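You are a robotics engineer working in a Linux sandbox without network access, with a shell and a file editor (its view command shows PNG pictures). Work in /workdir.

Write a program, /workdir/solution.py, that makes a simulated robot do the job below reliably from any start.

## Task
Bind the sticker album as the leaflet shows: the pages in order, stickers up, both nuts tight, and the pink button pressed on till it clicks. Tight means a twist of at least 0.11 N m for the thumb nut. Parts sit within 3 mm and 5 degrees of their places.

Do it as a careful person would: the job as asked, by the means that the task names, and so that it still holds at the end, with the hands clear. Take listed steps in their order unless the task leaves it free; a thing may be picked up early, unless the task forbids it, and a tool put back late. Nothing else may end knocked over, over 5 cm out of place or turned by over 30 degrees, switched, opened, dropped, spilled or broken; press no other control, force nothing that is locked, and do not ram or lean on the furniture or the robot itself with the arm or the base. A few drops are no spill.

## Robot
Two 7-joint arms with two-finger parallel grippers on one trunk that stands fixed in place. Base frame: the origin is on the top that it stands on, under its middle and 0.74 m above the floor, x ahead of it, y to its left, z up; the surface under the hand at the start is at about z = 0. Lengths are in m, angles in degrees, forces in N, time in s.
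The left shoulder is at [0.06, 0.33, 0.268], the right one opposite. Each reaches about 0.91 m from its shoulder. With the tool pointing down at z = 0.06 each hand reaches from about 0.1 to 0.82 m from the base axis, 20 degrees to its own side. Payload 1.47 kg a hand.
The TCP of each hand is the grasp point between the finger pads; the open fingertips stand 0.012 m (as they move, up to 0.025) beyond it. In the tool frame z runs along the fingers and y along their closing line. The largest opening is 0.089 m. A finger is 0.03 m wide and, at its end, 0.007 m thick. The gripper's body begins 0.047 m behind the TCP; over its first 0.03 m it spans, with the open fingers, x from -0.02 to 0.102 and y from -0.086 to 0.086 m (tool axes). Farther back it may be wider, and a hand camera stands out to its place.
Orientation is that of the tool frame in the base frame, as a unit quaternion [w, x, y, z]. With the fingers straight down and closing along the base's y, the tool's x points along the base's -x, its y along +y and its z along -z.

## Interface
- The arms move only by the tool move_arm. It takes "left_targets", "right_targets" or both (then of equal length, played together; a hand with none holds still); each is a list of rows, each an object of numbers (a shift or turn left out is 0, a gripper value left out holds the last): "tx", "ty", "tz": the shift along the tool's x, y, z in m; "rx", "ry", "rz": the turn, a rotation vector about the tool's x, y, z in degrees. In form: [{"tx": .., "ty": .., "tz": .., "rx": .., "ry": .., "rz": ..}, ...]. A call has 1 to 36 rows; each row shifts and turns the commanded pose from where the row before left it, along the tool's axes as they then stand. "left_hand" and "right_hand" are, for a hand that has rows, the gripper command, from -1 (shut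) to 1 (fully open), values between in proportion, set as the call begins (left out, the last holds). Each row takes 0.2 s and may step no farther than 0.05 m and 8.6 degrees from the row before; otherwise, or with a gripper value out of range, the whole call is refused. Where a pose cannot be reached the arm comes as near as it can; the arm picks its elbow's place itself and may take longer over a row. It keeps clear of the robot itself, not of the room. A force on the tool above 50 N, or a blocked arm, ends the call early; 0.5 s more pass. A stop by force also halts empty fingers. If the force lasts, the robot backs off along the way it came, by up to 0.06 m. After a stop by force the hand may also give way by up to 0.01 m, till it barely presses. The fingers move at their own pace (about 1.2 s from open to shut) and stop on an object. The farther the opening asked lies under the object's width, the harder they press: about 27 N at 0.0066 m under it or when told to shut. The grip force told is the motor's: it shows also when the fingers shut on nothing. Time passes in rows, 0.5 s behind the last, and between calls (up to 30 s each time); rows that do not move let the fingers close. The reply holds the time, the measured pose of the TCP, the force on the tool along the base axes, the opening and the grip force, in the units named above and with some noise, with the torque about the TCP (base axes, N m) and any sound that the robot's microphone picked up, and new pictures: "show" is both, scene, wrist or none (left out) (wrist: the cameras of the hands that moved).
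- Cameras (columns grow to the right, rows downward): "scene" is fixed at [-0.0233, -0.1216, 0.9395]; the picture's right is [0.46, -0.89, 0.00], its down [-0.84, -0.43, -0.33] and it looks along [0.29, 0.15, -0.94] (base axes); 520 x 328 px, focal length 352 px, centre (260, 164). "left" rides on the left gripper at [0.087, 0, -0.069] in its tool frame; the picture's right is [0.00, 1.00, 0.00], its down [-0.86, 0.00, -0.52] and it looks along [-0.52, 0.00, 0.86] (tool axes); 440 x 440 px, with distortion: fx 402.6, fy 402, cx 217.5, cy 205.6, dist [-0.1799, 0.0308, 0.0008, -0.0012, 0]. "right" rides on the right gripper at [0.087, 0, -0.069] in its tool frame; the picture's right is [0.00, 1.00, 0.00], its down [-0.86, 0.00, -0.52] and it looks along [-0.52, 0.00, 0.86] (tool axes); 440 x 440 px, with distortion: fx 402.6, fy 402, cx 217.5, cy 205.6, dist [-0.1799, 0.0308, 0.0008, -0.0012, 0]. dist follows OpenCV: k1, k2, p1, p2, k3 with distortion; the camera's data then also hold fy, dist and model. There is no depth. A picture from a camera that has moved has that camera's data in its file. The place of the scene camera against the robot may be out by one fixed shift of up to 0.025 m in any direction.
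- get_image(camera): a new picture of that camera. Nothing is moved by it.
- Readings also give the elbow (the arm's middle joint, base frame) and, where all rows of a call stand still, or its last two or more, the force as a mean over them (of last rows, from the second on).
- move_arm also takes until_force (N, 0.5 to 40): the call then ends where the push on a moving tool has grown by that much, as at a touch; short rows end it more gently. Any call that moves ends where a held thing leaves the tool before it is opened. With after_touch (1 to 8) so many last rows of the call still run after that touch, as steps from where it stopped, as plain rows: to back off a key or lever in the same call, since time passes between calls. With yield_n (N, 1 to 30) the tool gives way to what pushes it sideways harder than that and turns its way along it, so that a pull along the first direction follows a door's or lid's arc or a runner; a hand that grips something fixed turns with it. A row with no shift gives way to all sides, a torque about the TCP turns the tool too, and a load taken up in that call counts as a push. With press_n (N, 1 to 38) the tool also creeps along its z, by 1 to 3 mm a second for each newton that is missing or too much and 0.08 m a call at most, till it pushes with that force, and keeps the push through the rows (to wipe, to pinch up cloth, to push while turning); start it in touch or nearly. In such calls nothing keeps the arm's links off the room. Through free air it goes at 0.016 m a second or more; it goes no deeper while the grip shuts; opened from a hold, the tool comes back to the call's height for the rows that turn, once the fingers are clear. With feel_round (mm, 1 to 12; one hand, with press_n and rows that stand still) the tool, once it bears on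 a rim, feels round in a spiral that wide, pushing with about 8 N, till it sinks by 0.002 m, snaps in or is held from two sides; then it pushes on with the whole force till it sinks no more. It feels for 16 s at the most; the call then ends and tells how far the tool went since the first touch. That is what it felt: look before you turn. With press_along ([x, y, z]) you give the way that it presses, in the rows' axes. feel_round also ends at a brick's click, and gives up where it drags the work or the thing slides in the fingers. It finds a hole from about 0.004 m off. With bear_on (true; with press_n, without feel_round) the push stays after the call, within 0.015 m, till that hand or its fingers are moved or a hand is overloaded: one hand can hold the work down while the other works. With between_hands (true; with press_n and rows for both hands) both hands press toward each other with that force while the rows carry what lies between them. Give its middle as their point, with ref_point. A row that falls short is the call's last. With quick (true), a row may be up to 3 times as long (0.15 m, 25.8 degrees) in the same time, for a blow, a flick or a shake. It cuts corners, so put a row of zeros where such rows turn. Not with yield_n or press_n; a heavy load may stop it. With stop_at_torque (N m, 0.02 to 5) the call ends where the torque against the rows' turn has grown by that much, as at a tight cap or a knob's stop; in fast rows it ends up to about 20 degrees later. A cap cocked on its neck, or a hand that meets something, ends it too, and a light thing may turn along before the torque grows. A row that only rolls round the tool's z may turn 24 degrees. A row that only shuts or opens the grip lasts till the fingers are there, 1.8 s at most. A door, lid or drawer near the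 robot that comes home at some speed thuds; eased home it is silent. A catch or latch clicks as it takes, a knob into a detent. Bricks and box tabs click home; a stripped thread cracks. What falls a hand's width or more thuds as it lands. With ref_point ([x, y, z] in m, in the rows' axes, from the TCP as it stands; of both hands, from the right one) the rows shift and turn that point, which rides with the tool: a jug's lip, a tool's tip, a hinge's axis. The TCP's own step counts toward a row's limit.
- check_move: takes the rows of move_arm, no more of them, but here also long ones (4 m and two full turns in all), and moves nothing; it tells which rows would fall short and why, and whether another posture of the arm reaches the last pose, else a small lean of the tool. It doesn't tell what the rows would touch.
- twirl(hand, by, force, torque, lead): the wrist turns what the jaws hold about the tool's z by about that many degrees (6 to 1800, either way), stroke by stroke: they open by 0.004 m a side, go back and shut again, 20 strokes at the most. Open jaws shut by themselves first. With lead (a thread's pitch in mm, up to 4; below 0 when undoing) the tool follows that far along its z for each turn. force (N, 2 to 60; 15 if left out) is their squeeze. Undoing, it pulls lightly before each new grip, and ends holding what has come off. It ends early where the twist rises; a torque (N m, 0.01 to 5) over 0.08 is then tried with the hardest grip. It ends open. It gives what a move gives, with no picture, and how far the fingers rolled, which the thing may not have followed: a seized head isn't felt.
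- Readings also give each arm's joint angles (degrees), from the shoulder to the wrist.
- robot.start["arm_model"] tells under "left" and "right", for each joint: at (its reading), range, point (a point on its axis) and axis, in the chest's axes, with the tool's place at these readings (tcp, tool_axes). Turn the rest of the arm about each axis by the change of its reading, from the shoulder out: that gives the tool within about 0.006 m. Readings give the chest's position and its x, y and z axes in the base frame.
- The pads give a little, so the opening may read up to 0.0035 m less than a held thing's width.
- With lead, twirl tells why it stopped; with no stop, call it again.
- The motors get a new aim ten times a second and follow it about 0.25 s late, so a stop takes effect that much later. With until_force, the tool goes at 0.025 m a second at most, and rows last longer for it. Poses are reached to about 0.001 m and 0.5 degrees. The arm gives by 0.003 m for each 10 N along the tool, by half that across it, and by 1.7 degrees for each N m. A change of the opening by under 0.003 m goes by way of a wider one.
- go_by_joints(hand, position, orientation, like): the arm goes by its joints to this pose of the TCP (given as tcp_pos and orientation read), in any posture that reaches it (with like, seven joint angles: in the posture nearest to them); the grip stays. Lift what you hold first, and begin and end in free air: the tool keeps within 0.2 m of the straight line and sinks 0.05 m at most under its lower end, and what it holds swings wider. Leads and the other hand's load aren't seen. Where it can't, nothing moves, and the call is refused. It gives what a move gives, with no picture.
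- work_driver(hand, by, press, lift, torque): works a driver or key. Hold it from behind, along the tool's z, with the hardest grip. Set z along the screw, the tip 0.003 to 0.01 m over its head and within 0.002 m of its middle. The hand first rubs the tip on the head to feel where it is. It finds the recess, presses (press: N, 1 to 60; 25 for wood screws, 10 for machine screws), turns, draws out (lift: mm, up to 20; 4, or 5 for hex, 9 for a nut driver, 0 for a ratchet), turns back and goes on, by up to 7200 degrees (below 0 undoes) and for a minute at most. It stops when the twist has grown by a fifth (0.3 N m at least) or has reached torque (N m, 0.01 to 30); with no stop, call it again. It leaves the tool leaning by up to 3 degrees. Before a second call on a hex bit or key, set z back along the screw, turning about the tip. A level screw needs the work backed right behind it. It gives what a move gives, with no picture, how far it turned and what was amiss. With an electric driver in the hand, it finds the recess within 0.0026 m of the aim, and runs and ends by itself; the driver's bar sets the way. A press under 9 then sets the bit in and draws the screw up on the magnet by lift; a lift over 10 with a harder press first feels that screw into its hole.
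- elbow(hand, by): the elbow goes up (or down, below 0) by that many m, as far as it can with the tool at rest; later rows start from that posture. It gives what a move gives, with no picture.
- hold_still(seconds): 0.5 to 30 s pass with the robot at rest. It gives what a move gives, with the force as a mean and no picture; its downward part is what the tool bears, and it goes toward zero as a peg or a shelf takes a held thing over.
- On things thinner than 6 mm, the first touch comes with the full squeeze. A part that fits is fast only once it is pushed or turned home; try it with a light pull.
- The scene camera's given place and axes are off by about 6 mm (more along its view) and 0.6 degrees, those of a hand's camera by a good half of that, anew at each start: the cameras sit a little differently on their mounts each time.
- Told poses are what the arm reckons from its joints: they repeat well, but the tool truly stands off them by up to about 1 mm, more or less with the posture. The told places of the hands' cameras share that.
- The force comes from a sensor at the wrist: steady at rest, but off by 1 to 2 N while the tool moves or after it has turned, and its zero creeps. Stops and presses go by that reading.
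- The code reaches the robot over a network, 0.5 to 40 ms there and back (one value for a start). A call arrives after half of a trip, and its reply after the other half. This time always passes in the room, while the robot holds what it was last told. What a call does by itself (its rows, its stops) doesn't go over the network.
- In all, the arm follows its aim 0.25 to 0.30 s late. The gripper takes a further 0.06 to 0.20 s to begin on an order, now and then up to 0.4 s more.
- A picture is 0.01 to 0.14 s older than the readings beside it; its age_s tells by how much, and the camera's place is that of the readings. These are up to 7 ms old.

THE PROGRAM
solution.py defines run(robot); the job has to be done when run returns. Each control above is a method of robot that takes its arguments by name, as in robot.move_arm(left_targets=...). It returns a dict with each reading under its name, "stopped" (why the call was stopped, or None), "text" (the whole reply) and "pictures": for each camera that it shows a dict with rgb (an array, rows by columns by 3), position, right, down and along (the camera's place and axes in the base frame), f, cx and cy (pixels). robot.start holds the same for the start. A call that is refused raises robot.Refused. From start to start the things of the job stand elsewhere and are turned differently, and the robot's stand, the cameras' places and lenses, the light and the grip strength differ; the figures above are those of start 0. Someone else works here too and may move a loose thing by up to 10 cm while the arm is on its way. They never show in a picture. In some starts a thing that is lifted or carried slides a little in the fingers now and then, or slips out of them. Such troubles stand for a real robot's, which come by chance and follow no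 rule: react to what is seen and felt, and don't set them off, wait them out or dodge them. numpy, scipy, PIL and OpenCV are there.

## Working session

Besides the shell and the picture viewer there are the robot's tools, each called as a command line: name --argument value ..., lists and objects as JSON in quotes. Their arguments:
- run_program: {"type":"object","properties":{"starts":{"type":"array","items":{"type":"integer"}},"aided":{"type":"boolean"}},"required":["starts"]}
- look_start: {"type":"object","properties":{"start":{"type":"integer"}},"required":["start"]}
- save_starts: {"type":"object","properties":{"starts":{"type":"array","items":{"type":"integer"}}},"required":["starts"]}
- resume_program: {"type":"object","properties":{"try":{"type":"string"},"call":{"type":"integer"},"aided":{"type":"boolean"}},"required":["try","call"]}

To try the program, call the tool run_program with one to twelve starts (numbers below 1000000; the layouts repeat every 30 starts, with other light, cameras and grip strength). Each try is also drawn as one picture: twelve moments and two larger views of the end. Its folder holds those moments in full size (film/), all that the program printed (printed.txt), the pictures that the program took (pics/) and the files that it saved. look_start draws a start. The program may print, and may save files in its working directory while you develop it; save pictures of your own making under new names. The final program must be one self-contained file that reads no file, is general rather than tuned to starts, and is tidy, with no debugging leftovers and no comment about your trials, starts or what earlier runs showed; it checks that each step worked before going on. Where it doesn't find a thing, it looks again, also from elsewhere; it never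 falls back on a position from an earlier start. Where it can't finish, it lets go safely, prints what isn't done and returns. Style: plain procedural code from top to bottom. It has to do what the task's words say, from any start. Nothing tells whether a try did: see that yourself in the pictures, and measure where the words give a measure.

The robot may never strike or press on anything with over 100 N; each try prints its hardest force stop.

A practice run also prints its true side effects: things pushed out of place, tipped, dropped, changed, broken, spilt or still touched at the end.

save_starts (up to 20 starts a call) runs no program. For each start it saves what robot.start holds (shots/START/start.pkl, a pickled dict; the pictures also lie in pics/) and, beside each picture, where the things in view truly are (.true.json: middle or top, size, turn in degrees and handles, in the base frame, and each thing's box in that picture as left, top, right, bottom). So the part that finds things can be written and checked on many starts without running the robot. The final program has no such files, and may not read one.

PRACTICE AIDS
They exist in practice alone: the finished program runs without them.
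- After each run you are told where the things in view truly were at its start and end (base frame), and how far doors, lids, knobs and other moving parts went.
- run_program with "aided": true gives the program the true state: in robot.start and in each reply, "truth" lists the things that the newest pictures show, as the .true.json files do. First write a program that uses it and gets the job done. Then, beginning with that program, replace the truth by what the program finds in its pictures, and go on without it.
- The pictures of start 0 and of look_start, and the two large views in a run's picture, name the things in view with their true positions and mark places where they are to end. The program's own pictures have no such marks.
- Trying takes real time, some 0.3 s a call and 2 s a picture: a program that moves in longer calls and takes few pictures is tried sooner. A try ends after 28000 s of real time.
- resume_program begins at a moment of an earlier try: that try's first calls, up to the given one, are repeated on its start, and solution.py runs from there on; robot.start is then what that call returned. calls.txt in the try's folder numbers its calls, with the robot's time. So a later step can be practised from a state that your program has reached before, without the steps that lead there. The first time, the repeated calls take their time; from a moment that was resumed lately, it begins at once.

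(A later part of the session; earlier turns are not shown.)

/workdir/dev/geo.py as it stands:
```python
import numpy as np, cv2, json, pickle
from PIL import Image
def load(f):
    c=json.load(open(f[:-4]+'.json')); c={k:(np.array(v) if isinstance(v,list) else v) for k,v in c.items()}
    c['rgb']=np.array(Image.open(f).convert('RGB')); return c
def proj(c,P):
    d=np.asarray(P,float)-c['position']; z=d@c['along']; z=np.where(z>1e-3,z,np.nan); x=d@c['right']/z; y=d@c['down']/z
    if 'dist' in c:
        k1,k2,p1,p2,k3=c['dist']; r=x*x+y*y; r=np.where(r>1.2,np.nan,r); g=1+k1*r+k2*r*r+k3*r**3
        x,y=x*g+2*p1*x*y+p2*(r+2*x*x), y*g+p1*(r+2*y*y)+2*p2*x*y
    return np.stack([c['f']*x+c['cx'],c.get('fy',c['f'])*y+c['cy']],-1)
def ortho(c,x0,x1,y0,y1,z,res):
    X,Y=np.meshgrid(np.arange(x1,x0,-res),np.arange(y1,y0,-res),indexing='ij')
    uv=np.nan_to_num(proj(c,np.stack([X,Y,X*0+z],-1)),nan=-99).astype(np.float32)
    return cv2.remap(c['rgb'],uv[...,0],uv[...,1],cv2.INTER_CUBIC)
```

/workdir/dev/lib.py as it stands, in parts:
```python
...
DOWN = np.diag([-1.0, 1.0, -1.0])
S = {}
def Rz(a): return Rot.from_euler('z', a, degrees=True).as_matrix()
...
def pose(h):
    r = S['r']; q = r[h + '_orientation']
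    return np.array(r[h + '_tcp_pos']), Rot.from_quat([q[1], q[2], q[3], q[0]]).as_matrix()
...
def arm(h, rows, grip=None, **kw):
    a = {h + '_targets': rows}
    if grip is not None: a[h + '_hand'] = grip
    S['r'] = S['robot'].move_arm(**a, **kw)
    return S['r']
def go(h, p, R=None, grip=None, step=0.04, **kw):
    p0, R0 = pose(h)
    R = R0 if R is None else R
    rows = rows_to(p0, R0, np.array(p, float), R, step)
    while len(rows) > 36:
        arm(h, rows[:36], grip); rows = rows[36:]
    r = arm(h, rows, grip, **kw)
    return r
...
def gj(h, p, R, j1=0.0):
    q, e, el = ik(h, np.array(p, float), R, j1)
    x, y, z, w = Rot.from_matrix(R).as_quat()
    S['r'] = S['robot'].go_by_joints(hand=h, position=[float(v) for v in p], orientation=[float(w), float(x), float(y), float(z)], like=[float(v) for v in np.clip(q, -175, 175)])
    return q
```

View /workdir/out/a.png

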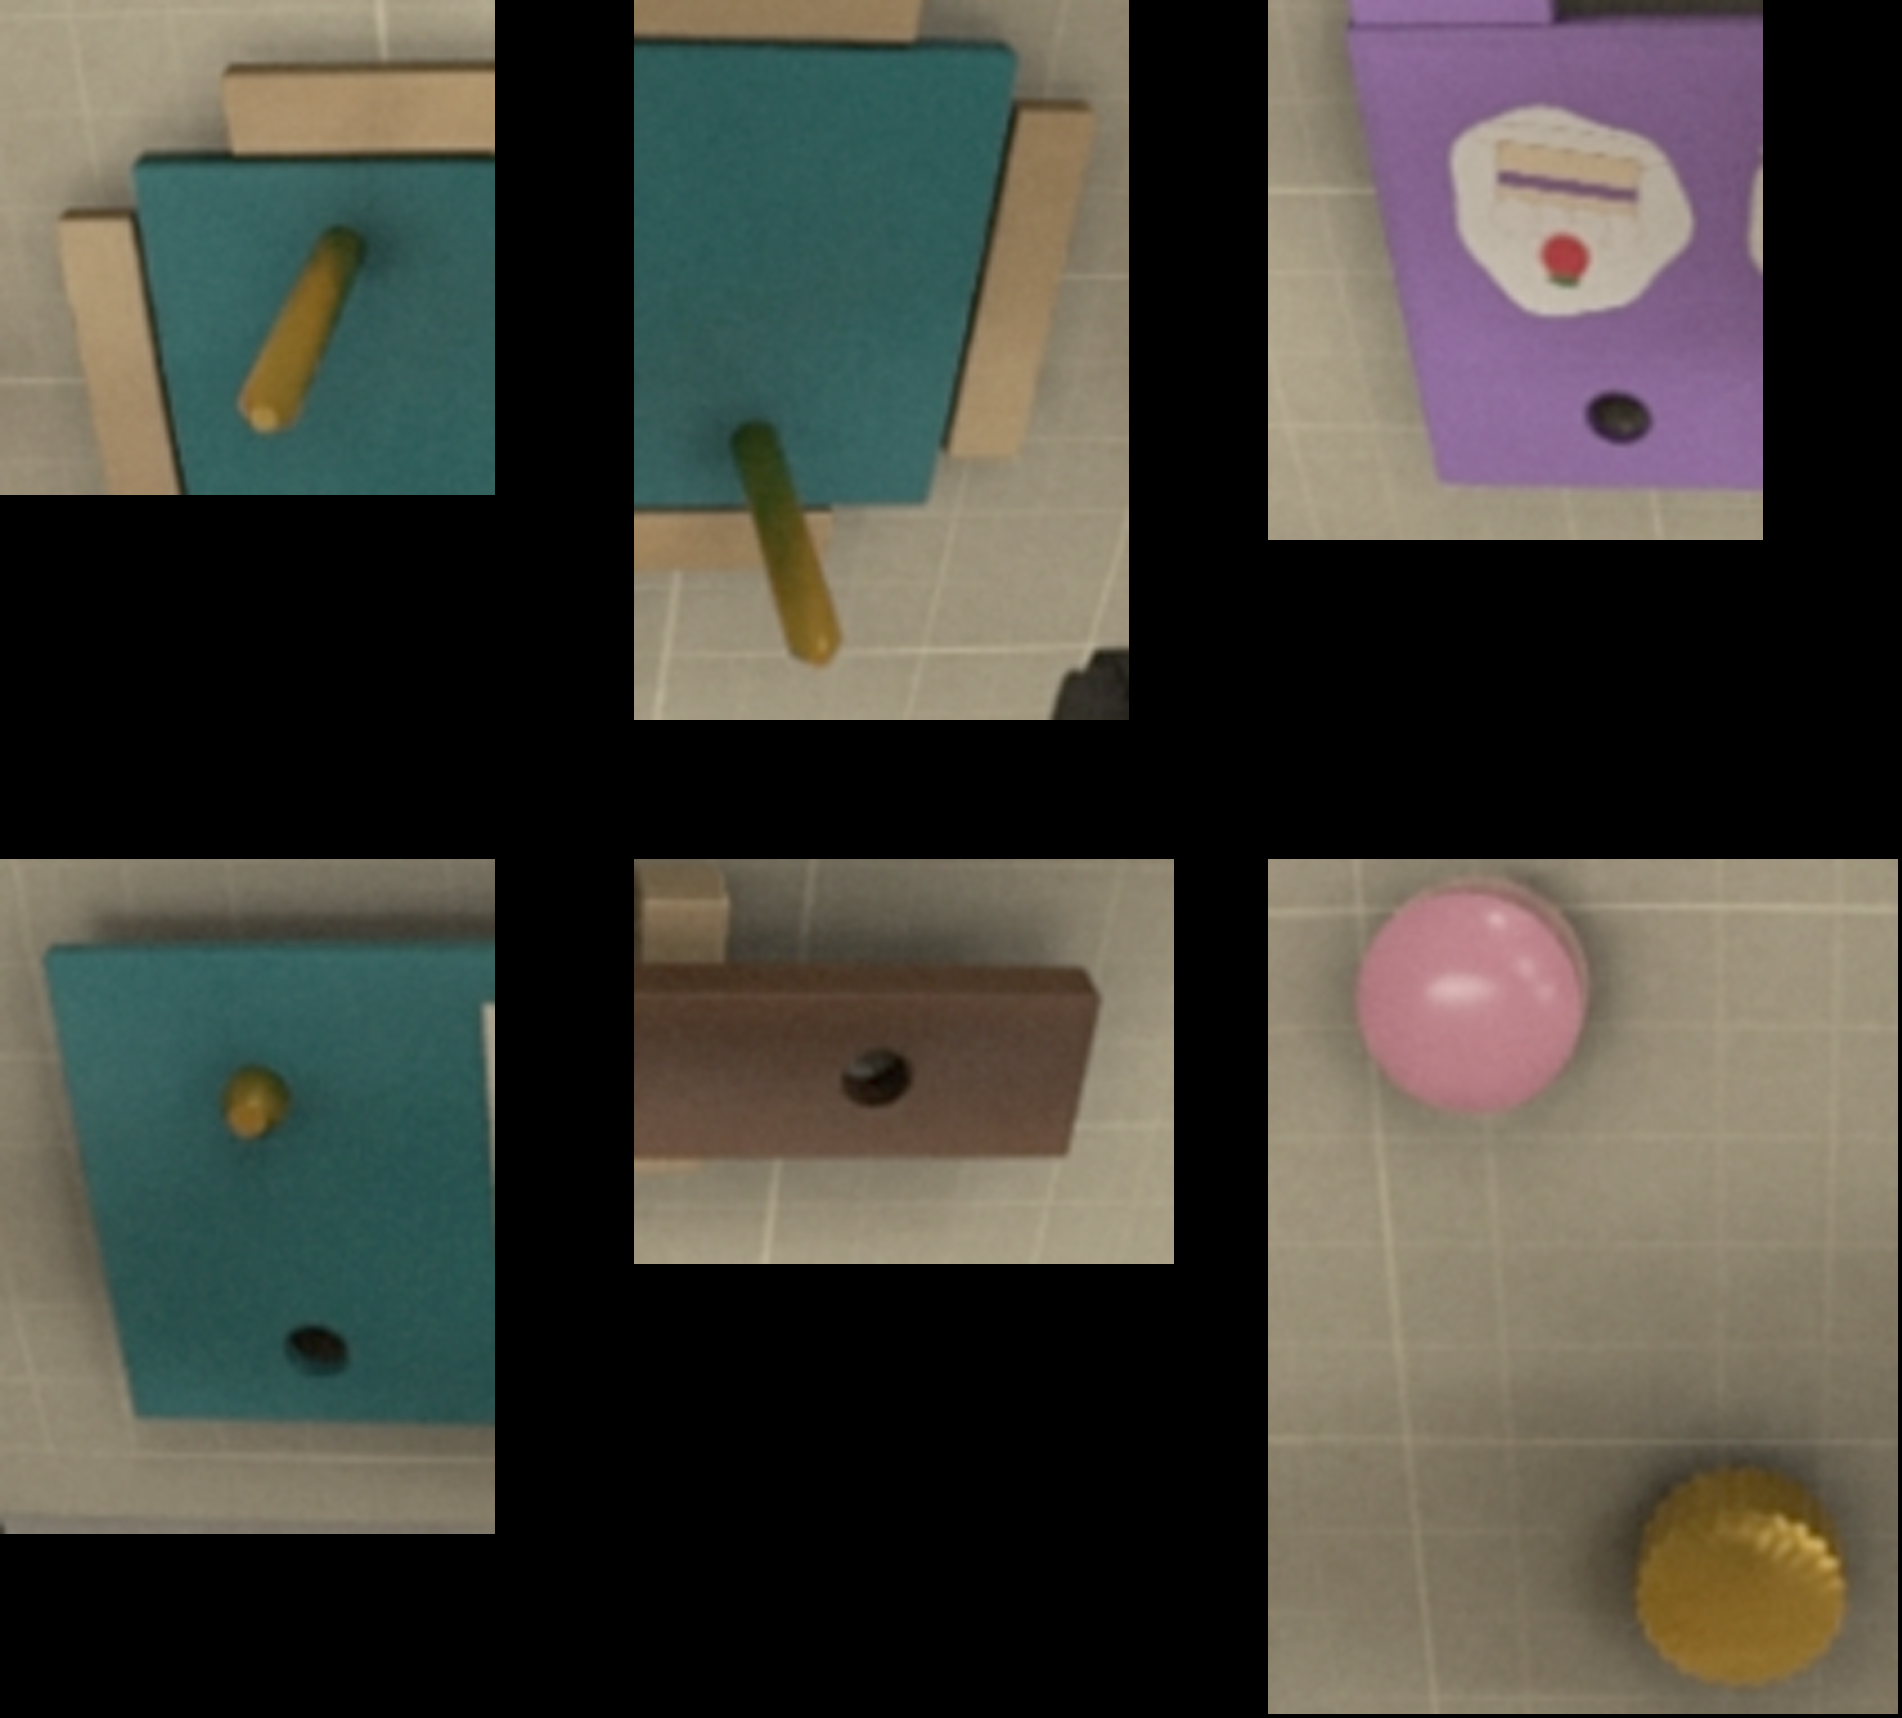

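```bash
cd /workdir; cat > dev/e3.py <<'E'
def sh(tag):
    p, R = pose('left'); e = Rot.from_matrix(R @ (Rz(90) @ DOWN).T).as_rotvec(degrees=True)
    print(tag, '%.1f' % S['r']['clock'], ((p - S['t']) * 1000).round(1), e.round(2))
def run(robot):
    S['robot'] = robot; S['r'] = robot.start
    gj('right', [0.45, -0.36, 0.38], Rz(-60) @ DOWN, 0)
    S['t'] = np.array([0.322, 0.061, 0.1]); R = Rz(90) @ DOWN
    gj('left', S['t'], R, 25); sh('gj')
    for i in range(2): S['r'] = robot.hold_still(seconds=1); sh('hold')
    for i in range(4): arm('left', [{}]); sh('zero')
    for i in range(3): arm('left', [{}] * 4); sh('zero4')
    for i in range(4): arm('left', [dict(tx=0.0003)]); sh('tx.3')
    for i in range(4): arm('left', [dict(ty=0.0003)]); sh('ty.3')
    for i in range(3):
        arm('left', [dict(ty=0.04)] * 3); sh('out')
        arm('left', [dict(ty=-0.04)] * 3); sh('back')
        S['r'] = robot.hold_still(seconds=1); sh('hold')
    for i in range(4): go('left', S['t'], R); sh('go')
    for i in range(2):
        arm('left', [dict(tz=0.005)] * 6); sh('down')
        arm('left', [dict(tz=-0.005)] * 6); sh('up')
    for i in range(3): gj('left', S['t'], R, 25); sh('gj')
E
cat dev/lib.py dev/e3.py > solution.py
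```

```text
(no output)
```

run_program --starts '[0]' --aided true

```text
start 0: the program ran to its end; ended at 48 s after 39 calls; force stops 0; side effects: none; picture: runs/006_start0/film.png
truly, at the start (base frame, m): sticker page middle [0.322, -0.164, 0.018], turned -90.0 degrees; sticker page middle [0.421, 0.286, 0.018], turned -90.0 degrees; sticker page middle [0.222, -0.164, 0.018], turned -90.0 degrees; sticker page middle [0.221, 0.286, 0.018], turned -90.0 degrees; sticker page middle [0.422, -0.164, 0.018], turned -90.0 degrees; sticker page middle [0.321, 0.286, 0.018], turned -90.0 degrees; album cover middle [0.432, 0.061, 0.021], turned -90.0 degrees; spine bar middle [0.207, 0.061, 0.02], turned -90.0 degrees; thumb nut middle [0.382, 0.178, 0.016], turned -52.0 degrees; thumb nut middle [0.396, 0.381, 0.007], turned 34.0 degrees; press button middle [0.328, 0.156, 0.015], turned 109.0 degrees; album back middle [0.322, 0.061, 0.027], turned -90.0 degrees; cream project board middle [0.322, 0.061, 0.009], turned -90.0 degrees; sticker album leaflet middle [0.608, 0.032, 0.133], turned -88.0 degrees
truly, at the end (base frame, m): sticker page middle [0.322, -0.164, 0.018], turned -90.0 degrees; sticker page middle [0.421, 0.286, 0.018], turned -90.0 degrees; sticker page middle [0.222, -0.164, 0.018], turned -90.0 degrees; sticker page middle [0.221, 0.286, 0.018], turned -90.0 degrees; sticker page middle [0.422, -0.164, 0.018], turned -90.0 degrees; sticker page middle [0.321, 0.286, 0.018], turned -90.0 degrees; album cover middle [0.432, 0.061, 0.021], turned -90.0 degrees; spine bar middle [0.207, 0.061, 0.02], turned -90.0 degrees; thumb nut middle [0.382, 0.178, 0.016], turned -52.0 degrees; thumb nut middle [0.396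, 0.381, 0.007], turned 34.0 degrees; press button middle [0.328, 0.156, 0.015], turned 109.0 degrees; album back middle [0.322, 0.061, 0.027], turned -90.0 degrees; cream project board middle [0.322, 0.061, 0.009], turned -90.0 degrees; sticker album leaflet middle [0.608, 0.032, 0.133], turned -88.0 degrees; ball of twine middle [0.662, -0.449, 0.035], turned 90.0 degrees
gj 4.5 [ 0.5  0.7 -0.2] [-0.08  0.24  0.  ]
hold 6.0 [0.5 0.6 0.1] [-0.08  0.24  0.  ]
hold 7.5 [0.5 0.6 0.1] [-0.08  0.24  0.  ]
zero 8.3 [0.5 0.6 0.1] [-0.08  0.24  0.  ]
zero 9.1 [0.5 0.6 0.1] [-0.08  0.24  0.  ]
zero 9.8 [0.5 0.6 0.1] [-0.08  0.24  0.  ]
zero 10.6 [0.5 0.6 0.1] [-0.08  0.24  0.  ]
zero4 11.9 [0.5 0.6 0.1] [-0.08  0.24  0.  ]
zero4 13.3 [0.5 0.6 0.1] [-0.08  0.24  0.  ]
zero4 14.6 [0.5 0.6 0.1] [-0.08  0.24  0.  ]
tx.3 15.4 [-0.1 -0.8  0. ] [-0.08  0.24  0.  ]
tx.3 16.1 [ 0.  -0.6  0. ] [-0.08  0.24  0.  ]
tx.3 16.9 [ 0.  -0.6  0. ] [-0.08  0.24  0.  ]
tx.3 17.7 [ 0.  -0.6  0. ] [-0.08  0.24  0.  ]
ty.3 18.4 [ 0.  -0.6  0. ] [-0.08  0.24  0.  ]
ty.3 19.3 [-0.9 -1.1 -0.2] [-0.08  0.24  0.  ]
ty.3 20.1 [-0.9 -1.  -0.2] [-0.08  0.24  0.  ]
ty.3 20.8 [-0.9 -1.  -0.2] [-0.08  0.24  0.  ]
out 22.1 [-121.1   -1.     0.3] [-0.08  0.08  0.  ]
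back 24.1 [-2.1 -1.5  0.1] [-0.08  0.24  0.  ]
hold 25.6 [-2.2 -1.5  0.1] [-0.08  0.24  0.  ]
out 26.9 [-122.    -0.7   -0.7] [-0.08  0.08  0.  ]
back 28.1 [-0.8 -1.3  0. ] [-0.08  0.24  0.  ]
hold 29.6 [-1.7 -1.5  0.2] [-0.16  0.    0.  ]
out 31.6 [-120.6   -1.5    0.3] [-0.16  0.    0.  ]
back 33.5 [-2.1 -1.3 -0.3] [-0.16  0.    0.  ]
hold 35.0 [-2.  -1.4 -0.3] [-0.16  0.    0.  ]
go 35.8 [ 0.2 -0.3  1.1] [-0.16  0.    0.  ]
go 37.3 [ 0.5  0.2 -0.9] [0.41 0.24 0.  ]
go 38.0 [0.4 0.4 0.2] [-0.16  0.    0.  ]
go 38.9 [-0.9 -0.2  0. ] [ 0.08 -0.41  0.16]
down 40.7 [  0.2  -0.6 -30.1] [ 0.24 -0.41  0.  ]
up 42.4 [-0.8 -0.3  0.2] [ 0.08 -0.41  0.16]
down 44.2 [ -0.2   0.1 -30.4] [ 0.24 -0.41  0.  ]
up 45.9 [-0.4  0.   0.2] [ 0.08 -0.41  0.16]
gj 46.7 [0.3 0.  0.2] [-0.16  0.    0.  ]
gj 47.5 [0.2 0.1 0. ] [-0.08  0.08  0.  ]
gj 48.2 [0.2 0.1 0.1] [-0.08  0.08  0.16]
```

```bash
cd /workdir; cat > dev/vis0.py <<'E'
import sys; sys.path.insert(0,'dev')
import numpy as np, cv2, json, glob
from PIL import Image
from scipy.optimize import least_squares
from geo import load
np.set_printoptions(precision=3,suppress=True,linewidth=170)
def rot(v): return cv2.Rodrigues(np.asarray(v,float))[0]
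def frame(R,p):
    T=np.eye(4); T[:3,:3]=R; T[:3,3]=p; return T
def nudge(T,x): return T@frame(rot(x[3:6]),x[:3])
def apply(T,P): return P@T[:3,:3].T+T[:3,3]
def told(c):
    R=np.array([c['right'],c['down'],c['along']]).T; u,_,v=np.linalg.svd(R); return frame(u@v,c['position'])
def project(c,C,P,k=(0,0,0)):
    d=(P-C[:3,3])@C[:3,:3]; x=d[...,0]/d[...,2]; y=d[...,1]/d[...,2]
    k1,k2,p1,p2,k3=c['dist']; r=x*x+y*y; g=1+k1*r+k2*r*r+k3*r**3
    x,y=x*g+2*p1*x*y+p2*(r+2*x*x), y*g+p1*(r+2*y*y)+2*p2*x*y
    return np.stack([(c['f']+k[0])*x+c['cx']+k[1],(c['fy']+k[0])*y+c['cy']+k[2]],-1)
def outline(w,l):
    P=[];N=[]
    for s in (-1,1):
        for y in np.arange(-l+0.003,l-0.002,0.002): P.append([s*w,y,0]);N.append([s,0,0])
        for x in np.arange(-w+0.003,w-0.002,0.0015): P.append([x,s*l,0]);N.append([0,s,0])
    return np.array(P,float),np.array(N,float)
def sample(im,uv):
    return cv2.remap(im,uv[...,0].astype(np.float32),uv[...,1].astype(np.float32),cv2.INTER_LINEAR,borderMode=cv2.BORDER_REPLICATE)
def edges(c,C,T,P,N,thick,reach,top=False):
    eye=apply(np.linalg.inv(T),C[:3,3])
    P=P.copy(); Pin=P-N*0.0015
    P[((eye-P)*N).sum(1)>0,2]-=thick
    uv=project(c,C,apply(T,P)); t=project(c,C,apply(T,P+np.cross([0,0,1],N)*1e-4))-uv
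    n=np.stack([t[:,1],-t[:,0]],1); n/=np.linalg.norm(n,axis=1)[:,None]
    n*=np.sign((n*(project(c,C,apply(T,P+N*1e-4))-uv)).sum(1))[:,None]
    ok=(uv>4).all(1)&(uv<435).all(1)
    im=cv2.GaussianBlur(c['rgb'].astype(np.float32),(0,0),0.8)
    col=np.median(sample(im,project(c,C,apply(T,Pin))[None])[0][ok],0); u=col/np.linalg.norm(col)
    s=np.arange(-reach-1,reach+1.01,0.5)
    pr=sample(im,uv[:,None]+n[:,None]*s[None,:,None])
    if top:
        v=-np.maximum(pr[...,2]-0.85*pr[...,0],0)
    else: v=np.linalg.norm(pr-(pr@u)[...,None]*u,axis=2)
    g=v[:,2:]-v[:,:-2]; i=g[:,1:-1].argmax(1)+1; k=np.arange(len(i))
    a,b,d=g[k,i-1],g[k,i],g[k,i+1]
    off=s[i+1]+0.25*(a-d)/np.minimum(a-2*b+d,-1e-6)
    ok&=(b>2.5)&(b>=a)&(b>=d)
    return P[ok],(uv+n*off[:,None])[ok],n[ok]
if __name__=='__main__':
    fs=[f'runs/005_start0/pics/{n}_left.png' for n in '003 005 006 007 008 010 011 012 014'.split()]
    cs=[load(f) for f in fs]; P,N=outline(0.026,0.06)
    T0=frame(np.eye(3),[0.322,0.061,0.012]); x=np.zeros(14)
    def un(x): return frame(rot(x[3:6]),x[:3]),nudge(T0,[x[6],x[7],0,0,0,x[8]])
    for reach,free in ((20,9),(10,9),(4,9),(3,9),(3,11),(3,14)):
        X,T=un(x); E=[edges(c,told(c)@X,T,P,N,0,reach,True) for c in cs]
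        def res(y,sep=False):
            y=np.r_[y,np.zeros(14-len(y))]
            X,T=un(y); r=[((project(c,told(c)@X,apply(T,p*(1+np.array([y[9],y[10],0]))),y[11:14])-m)*n).sum(1) for c,(p,m,n) in zip(cs,E)]
            return r if sep else np.concatenate(r)
        r=least_squares(res,x[:free],loss='cauchy',f_scale=max(0.5,reach/6),x_scale=np.r_[[1e-3]*3,[1e-2]*3,1e-3,1e-3,1e-2,.01,.01,1,1,1][:free])
        y=np.r_[r.x,np.zeros(14-free)]
        if free==9: x=y
        print(reach,free,y[:3]*1e3,np.degrees(y[3:6]),y[6:8]*1e3,np.degrees(y[8]).round(2),y[9:],[round(float(np.median(np.abs(q))),2) for q in res(r.x,True)],[len(e[0]) for e in E])
    X,T=un(x); np.save('out/X0.npy',X)
    # per view residual shift
    for c,(p,m,n) in zip(cs,E):
        r=least_squares(lambda y:((project(c,told(c)@X,apply(nudge(T,[y[0],y[1],y[2],0,0,y[3]]),p))-m)*n).sum(1),np.zeros(4),loss='cauchy',f_scale=0.5,x_scale=1e-3)
        print(r.x[:3]*1e3,np.degrees(r.x[3]).round(2),np.median(abs(r.fun)).round(2))
E
python3 dev/vis0.py; python3 -c "
import pickle
for s in range(30): print(s,pickle.load(open(f'shots/{s}/start.pkl','rb'))['pictures']['scene']['position'].round(2),end='; ')"
```

```text
20 9 [-0.316 -1.72  -2.95 ] [-0.029  0.005 -0.468] [-1.023  0.198] 0.14 [0. 0. 0. 0. 0.] [0.41, 0.32, 0.34, 0.13, 0.19, 0.16, 0.09, 0.14, 0.31] [180, 177, 178, 180, 177, 178, 178, 177, 178]
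10 9 [-0.333 -1.734 -2.908] [-0.028  0.014 -0.461] [-1.006  0.205] 0.14 [0. 0. 0. 0. 0.] [0.34, 0.31, 0.29, 0.14, 0.17, 0.14, 0.12, 0.13, 0.32] [177, 176, 176, 176, 176, 180, 176, 176, 180]
4 9 [-0.237 -1.717 -2.875] [-0.022 -0.018 -0.376] [-1.     0.213] 0.04 [0. 0. 0. 0. 0.] [0.34, 0.33, 0.3, 0.14, 0.17, 0.13, 0.12, 0.11, 0.3] [177, 176, 174, 174, 176, 180, 176, 176, 180]
3 9 [-0.175 -1.704 -2.861] [-0.018 -0.039 -0.319] [-0.998  0.215] -0.02 [0. 0. 0. 0. 0.] [0.26, 0.35, 0.3, 0.13, 0.15, 0.13, 0.12, 0.11, 0.27] [176, 176, 174, 174, 175, 180, 175, 176, 180]
3 11 [-0.415 -1.814  0.227] [-0.035  0.035 -0.35 ] [-0.999  0.188] 0.03 [-0.018 -0.016  0.     0.     0.   ] [0.17, 0.27, 0.31, 0.14, 0.08, 0.11, 0.06, 0.08, 0.39] [176, 176, 174, 174, 175, 180, 175, 176, 180]
3 14 [-0.426 -1.772  0.081] [-0.933  0.213 -0.388] [-0.996  0.181] 0.07 [-0.028 -0.026  4.198  1.227  6.521] [0.17, 0.26, 0.3, 0.13, 0.08, 0.11, 0.07, 0.06, 0.35] [176, 176, 174, 174, 175, 180, 175, 176, 180]
[ 0.196  0.829 -2.076] -0.0 0.12
[-0.135 -0.071 -0.359] 0.03 0.09
[0.126 0.14  0.029] 0.03 0.11
[-0.108 -0.128  0.107] 0.08 0.08
[-0.057  0.215 -0.188] -0.01 0.07
[0.093 0.031 0.097] -0.05 0.14
[0.057 0.061 0.154] -0.01 0.13
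[0.025 0.108 0.044] -0.0 0.1
[-0.433 -0.181 -0.292] -0.0 0.21
0 [-0.02 -0.12  0.94]; 1 [-0.01  0.08  0.98]; 2 [0.06 0.72 0.42]; 3 [0.19 0.74 0.51]; 4 [-0.    0.78  0.38]; 5 [0.12 0.9  0.43]; 6 [0.08 0.84 0.43]; 7 [0.14 0.89 0.42]; 8 [-0.07  0.78  0.44]; 9 [ 0.12 -0.05  0.99]; 10 [-0.07 -0.43  0.77]; 11 [0.02 0.83 0.3 ]; 12 [-0.06  0.19  0.97]; 13 [0.03 0.13 0.96]; 14 [0.09 0.86 0.46]; 15 [-0.08 -0.18  0.97]; 16 [0.08 0.83 0.48]; 17 [ 0.01 -0.28  0.97]; 18 [0.05 0.81 0.5 ]; 19 [0.12 0.89 0.38]; 20 [0.06 0.86 0.46]; 21 [-0.01  0.76  0.37]; 22 [0.16 0.78 0.44]; 23 [0.08 0.82 0.46]; 24 [0.17 0.86 0.32]; 25 [-0.01  1.14  0.49]; 26 [0.12 0.84 0.5 ]; 27 [0.07 0.65 0.52]; 28 [0.15 0.81 0.49]; 29 [-0.04 -0.02  0.95]; 
```

```bash
cd /workdir; cat > dev/vis1.py <<'E'
import sys; sys.path.insert(0,'dev')
from vis0 import *
fs=[f'runs/005_start0/pics/{n}_left.png' for n in '003 005 006 007 008 010 011 012 014'.split()]+[f'runs/004_start0/pics/{n}_left.png' for n in '010 012 000'.split()]
cs=[load(f) for f in fs]; P,N=outline(0.026,0.06)
T0=frame(np.eye(3),[0.321,0.0612,0.012]); X0=np.load('out/X0.npy')
E=[edges(c,told(c)@X0,T0,P,N,0,4,True) for c in cs]
names='tx ty tz rx ry rz x y yaw sx sy f cx cy bias'.split()
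for free in ([],['sx','sy'],['f'],['f','bias'],['sx','sy','f'],['f','cx','cy'],['f','cx','cy','sx','sy'],['bias']):
    idx=list(range(9))+[names.index(n) for n in free]
    def res(z,sep=False):
        y=np.zeros(15); y[idx]=z
        X=frame(rot(y[3:6]),y[:3]); T=nudge(T0,[y[6],y[7],0,0,0,y[8]])
        r=[((project(c,told(c)@X,apply(T,p*(1+np.array([y[9],y[10],0]))),y[11:14])-m)*n).sum(1)+y[14] for c,(p,m,n) in zip(cs,E)]
        return r if sep else np.concatenate(r)
    r=least_squares(res,np.zeros(len(idx)),loss='cauchy',f_scale=0.5,x_scale=np.r_[[1e-3]*3,[1e-2]*3,1e-3,1e-3,1e-2,.01,.01,1,1,1,1][idx])
    y=r.x; print(free,round(r.cost,1),y[:3]*1e3,np.degrees(y[3:6]),y[6:8]*1e3,y[9:],[round(float(np.median(np.abs(q))),2) for q in res(r.x,True)])
E
python3 dev/vis1.py
```

```text
[] 95.7 [-0.39 -1.52 -2.88] [ 0.041  0.031 -0.434] [ 0.016 -0.007] [] [0.39, 0.37, 0.29, 0.15, 0.16, 0.14, 0.13, 0.11, 0.32, 0.11, 0.29, 0.54]
['sx', 'sy'] 80.9 [-0.337 -1.393 -2.077] [ 0.08   0.014 -0.39 ] [ 0.013 -0.011] [-0.007 -0.004] [0.24, 0.3, 0.31, 0.16, 0.09, 0.08, 0.09, 0.15, 0.29, 0.09, 0.31, 0.36]
['f'] 92.1 [-0.548 -1.563 -1.975] [ 0.033  0.077 -0.421] [ 0.014 -0.014] [-1.795] [0.36, 0.29, 0.32, 0.18, 0.18, 0.14, 0.14, 0.12, 0.4, 0.11, 0.25, 0.48]
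['f', 'bias'] 63.8 [-0.554 -1.512 -1.18 ] [ 0.058  0.076 -0.404] [ 0.005 -0.027] [-1.93 -0.38] [0.14, 0.26, 0.34, 0.16, 0.1, 0.14, 0.07, 0.08, 0.25, 0.09, 0.14, 0.12]
['sx', 'sy', 'f'] 65.4 [-0.578 -1.678  0.297] [ 0.005  0.084 -0.386] [-0.    -0.024] [-0.01  -0.007 -3.844] [0.18, 0.23, 0.36, 0.16, 0.09, 0.13, 0.06, 0.07, 0.31, 0.07, 0.16, 0.17]
['f', 'cx', 'cy'] 90.6 [-0.635 -1.735 -1.807] [ 0.309 -0.121 -0.389] [ 0.007 -0.017] [-2.047 -1.575 -2.309] [0.32, 0.31, 0.32, 0.16, 0.16, 0.14, 0.16, 0.12, 0.44, 0.1, 0.26, 0.45]
['f', 'cx', 'cy', 'sx', 'sy'] 65.1 [-0.568 -1.698  0.225] [ 0.007 -0.088 -0.388] [-0.001 -0.024] [-3.685 -1.201 -0.065 -0.01  -0.007] [0.19, 0.25, 0.35, 0.17, 0.08, 0.13, 0.06, 0.06, 0.33, 0.08, 0.15, 0.17]
['bias'] 69.7 [-0.403 -1.35  -2.207] [ 0.1    0.033 -0.392] [ 0.011 -0.017] [-0.362] [0.17, 0.29, 0.33, 0.18, 0.09, 0.1, 0.09, 0.13, 0.25, 0.11, 0.24, 0.21]
```

```bash
cd /workdir; cat > dev/col.py <<'E'
import sys; sys.path.insert(0,'dev')
from geo import *
rel=dict(red=(0.0035+.012,-.225,.0194),orange=(.115,.225,.0194),yellow=(-.085,-.225,.0194),green=(-.085,.225,.0194),blue=(.115,-.225,.0194),purple=(.015,.225,.0194),back=(0,0,.012),cover=(.127,0,.02),bar=(-.115,0,.023),board=(.055,.19,.009),board2=(.055,-.19,.009),table=(0.1,-.4,0),table2=(0.1,.4,0))
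st={}
for s in range(30):
    d=pickle.load(open(f'shots/{s}/start.pkl','rb'))
    for cam in ('left','right'):
        c=d['pictures'][cam]; t=json.load(open(f'shots/{s}/pics/000_scene.true.json'))['things']
        b=np.array([x for x in t if 'board' in x['name']][0]['centre']); b[2]=0
        pts={k:b+np.array(v) for k,v in rel.items()}
        for i,x in enumerate(t):
            if 'nut' in x['name']: pts['nut%d'%i]=np.array(x['centre'])
            if 'button' in x['name']: pts['button']=np.array(x['centre'])
        im=c['rgb'].astype(np.float32)
        mx=im.max(2); sat=(mx-im.min(2))/(mx+1); m=(sat<0.35)&(mx>60)&(mx<245); w=np.median(im[m]/im[m].mean(1)[:,None],0)
        st.setdefault('white',[]).append(np.r_[w*100,0,0,0])
        for k,p in pts.items():
            uv=proj(c,p)
            if not (np.all(uv>6) and np.all(uv<434)) or (uv[1]>265 and abs(uv[0]-220)>125): continue
            u,v=uv.round().astype(int); px=np.median(im[v-2:v+3,u-2:u+3].reshape(-1,3),0)
            a=cv2.cvtColor((px/255)[None,None],cv2.COLOR_RGB2HSV)[0,0]; a2=cv2.cvtColor((px/w/255).astype(np.float32)[None,None],cv2.COLOR_RGB2HSV)[0,0]
            f=lambda a:[(a[0]+45)%360-45,a[1]*100,a[2]*255]
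            st.setdefault(k.rstrip('0123456789'),[]).append(f(a)+f(a2))
for k,v in st.items():
    v=np.array(v); print(k,len(v),' | '.join('%d %d %d'%tuple(np.percentile(v[:,i],[3,50,97])) for i in range(6)))
E
python3 dev/col.py
```

```text
white 60 101 107 111 | 100 102 103 | 86 89 97 | 0 0 0 | 0 0 0 | 0 0 0
orange 22 25 27 29 | 67 71 75 | 165 186 236 | 27 27 29 | 63 66 69 | 154 177 221
purple 17 269 279 294 | 34 37 41 | 99 130 178 | 260 266 268 | 42 44 48 | 113 136 201
back 17 175 178 184 | 54 58 62 | 68 84 110 | 188 189 193 | 62 64 67 | 75 92 119
cover 32 173 178 186 | 52 57 61 | 78 97 121 | 187 189 193 | 60 62 65 | 83 103 128
board 59 36 42 53 | 11 22 29 | 120 143 179 | 30 45 55 | 1 8 12 | 111 132 166
nut 37 37 40 52 | 47 69 77 | 106 181 254 | 39 42 57 | 38 64 73 | 99 169 235
button 19 -19 -9 -2 | 33 36 39 | 141 173 211 | -35 -25 -23 | 29 32 34 | 134 159 199
red 25 2 5 6 | 57 64 68 | 133 166 208 | 0 0 2 | 55 56 60 | 124 155 198
blue 30 212 214 216 | 46 51 55 | 131 152 195 | 217 217 218 | 57 59 61 | 142 168 208
table 30 34 40 66 | 4 15 21 | 118 150 186 | 20 194 258 | 0 1 4 | 113 137 175
green 1 118 118 118 | 38 38 38 | 147 147 147 | 137 137 137 | 41 41 41 | 143 143 143
```

```bash
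cd /workdir; cat > dev/vis2.py <<'E'
import sys; sys.path.insert(0,'dev')
from vis0 import *
X=frame(rot(np.radians([0.058,0.076,-0.404])),np.array([-0.554,-1.512,-1.18])*1e-3)
def fit(c,T,w,l,th,top=False):
    P,N=outline(w,l); C=told(c)@X
    for reach in (14,6,3,3):
        p,m,n=edges(c,C,T,P,N,th,reach,top)
        r=least_squares(lambda y:((project(c,C,apply(nudge(T,y),p))-m)*n).sum(1)-0.38*top,np.zeros(6),loss='cauchy',f_scale=max(.5,reach/6),x_scale=[1e-3]*3+[1e-2]*3)
        T=nudge(T,r.x)
    print(T[:3,3]*1e3,np.degrees(cv2.Rodrigues(T[:3,:3])[0].ravel()),len(p),len(P),np.median(abs(r.fun)).round(2))
    return T,C
ims=[]
for f,p,w,th,top,zs in (('004_start0/pics/011',(0.432,.061,.0194),.026,.0024,0,[0]),('004_start0/pics/012',(0.207,.061,.023),.009,.006,0,[0]),('004_start0/pics/014',(0.3245,.286,.0194),.026,.0024,0,[0]),('005_start0/pics/010',(0.321,.061,.012),.026,0,1,[0,.033]),('005_start0/pics/012',(0.321,.061,.012),.026,0,1,[.033])):
    c=load(f'runs/{f}_left.png'); c['f']-=1.93;c['fy']-=1.93
    T,C=fit(c,frame(np.eye(3),p),w,.06,th,top)
    for z in zs:
        res=1/6000; Xg,Yg=np.meshgrid(np.arange(.03,-.036,-res),np.arange(.065,-.065,-res),indexing='ij')
        im=sample(c['rgb'],project(c,C,apply(T,np.stack([Xg,Yg,Xg*0+z],-1))))
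        im=(255*(im/255.)**.7).astype(np.uint8)
        for x,y in ((.017 if w>.01 else 0,.039),(.017 if w>.01 else 0,-.039),(-.009,-.044)):
            cv2.circle(im,(int((.065-y)/res*8),int((.03-x)/res*8)),int(.003/res*8),(255,255,0),1,cv2.LINE_AA,3)
        cv2.rectangle(im,(30,int((.03-w)/res)),(750,int((.03+w)/res)),(255,255,0),1)
        ims.append(im)
Image.fromarray(np.vstack([np.hstack(ims[i:i+2]) for i in (0,2,4)])).save('out/a.png')
E
python3 dev/vis2.py
```

```text
[431.723  61.188  18.778] [0.155 0.309 0.196] 180 180 0.11
[206.93   60.41   21.593] [0.761 1.398 0.626] 122 134 0.2
[324.052 286.053  18.485] [-0.075 -0.136  0.015] 171 180 0.1
[321.084  61.296  12.012] [-0.175  0.054  0.105] 180 180 0.13
[321.03   61.256  12.212] [0.18  0.256 0.106] 176 180 0.11
```

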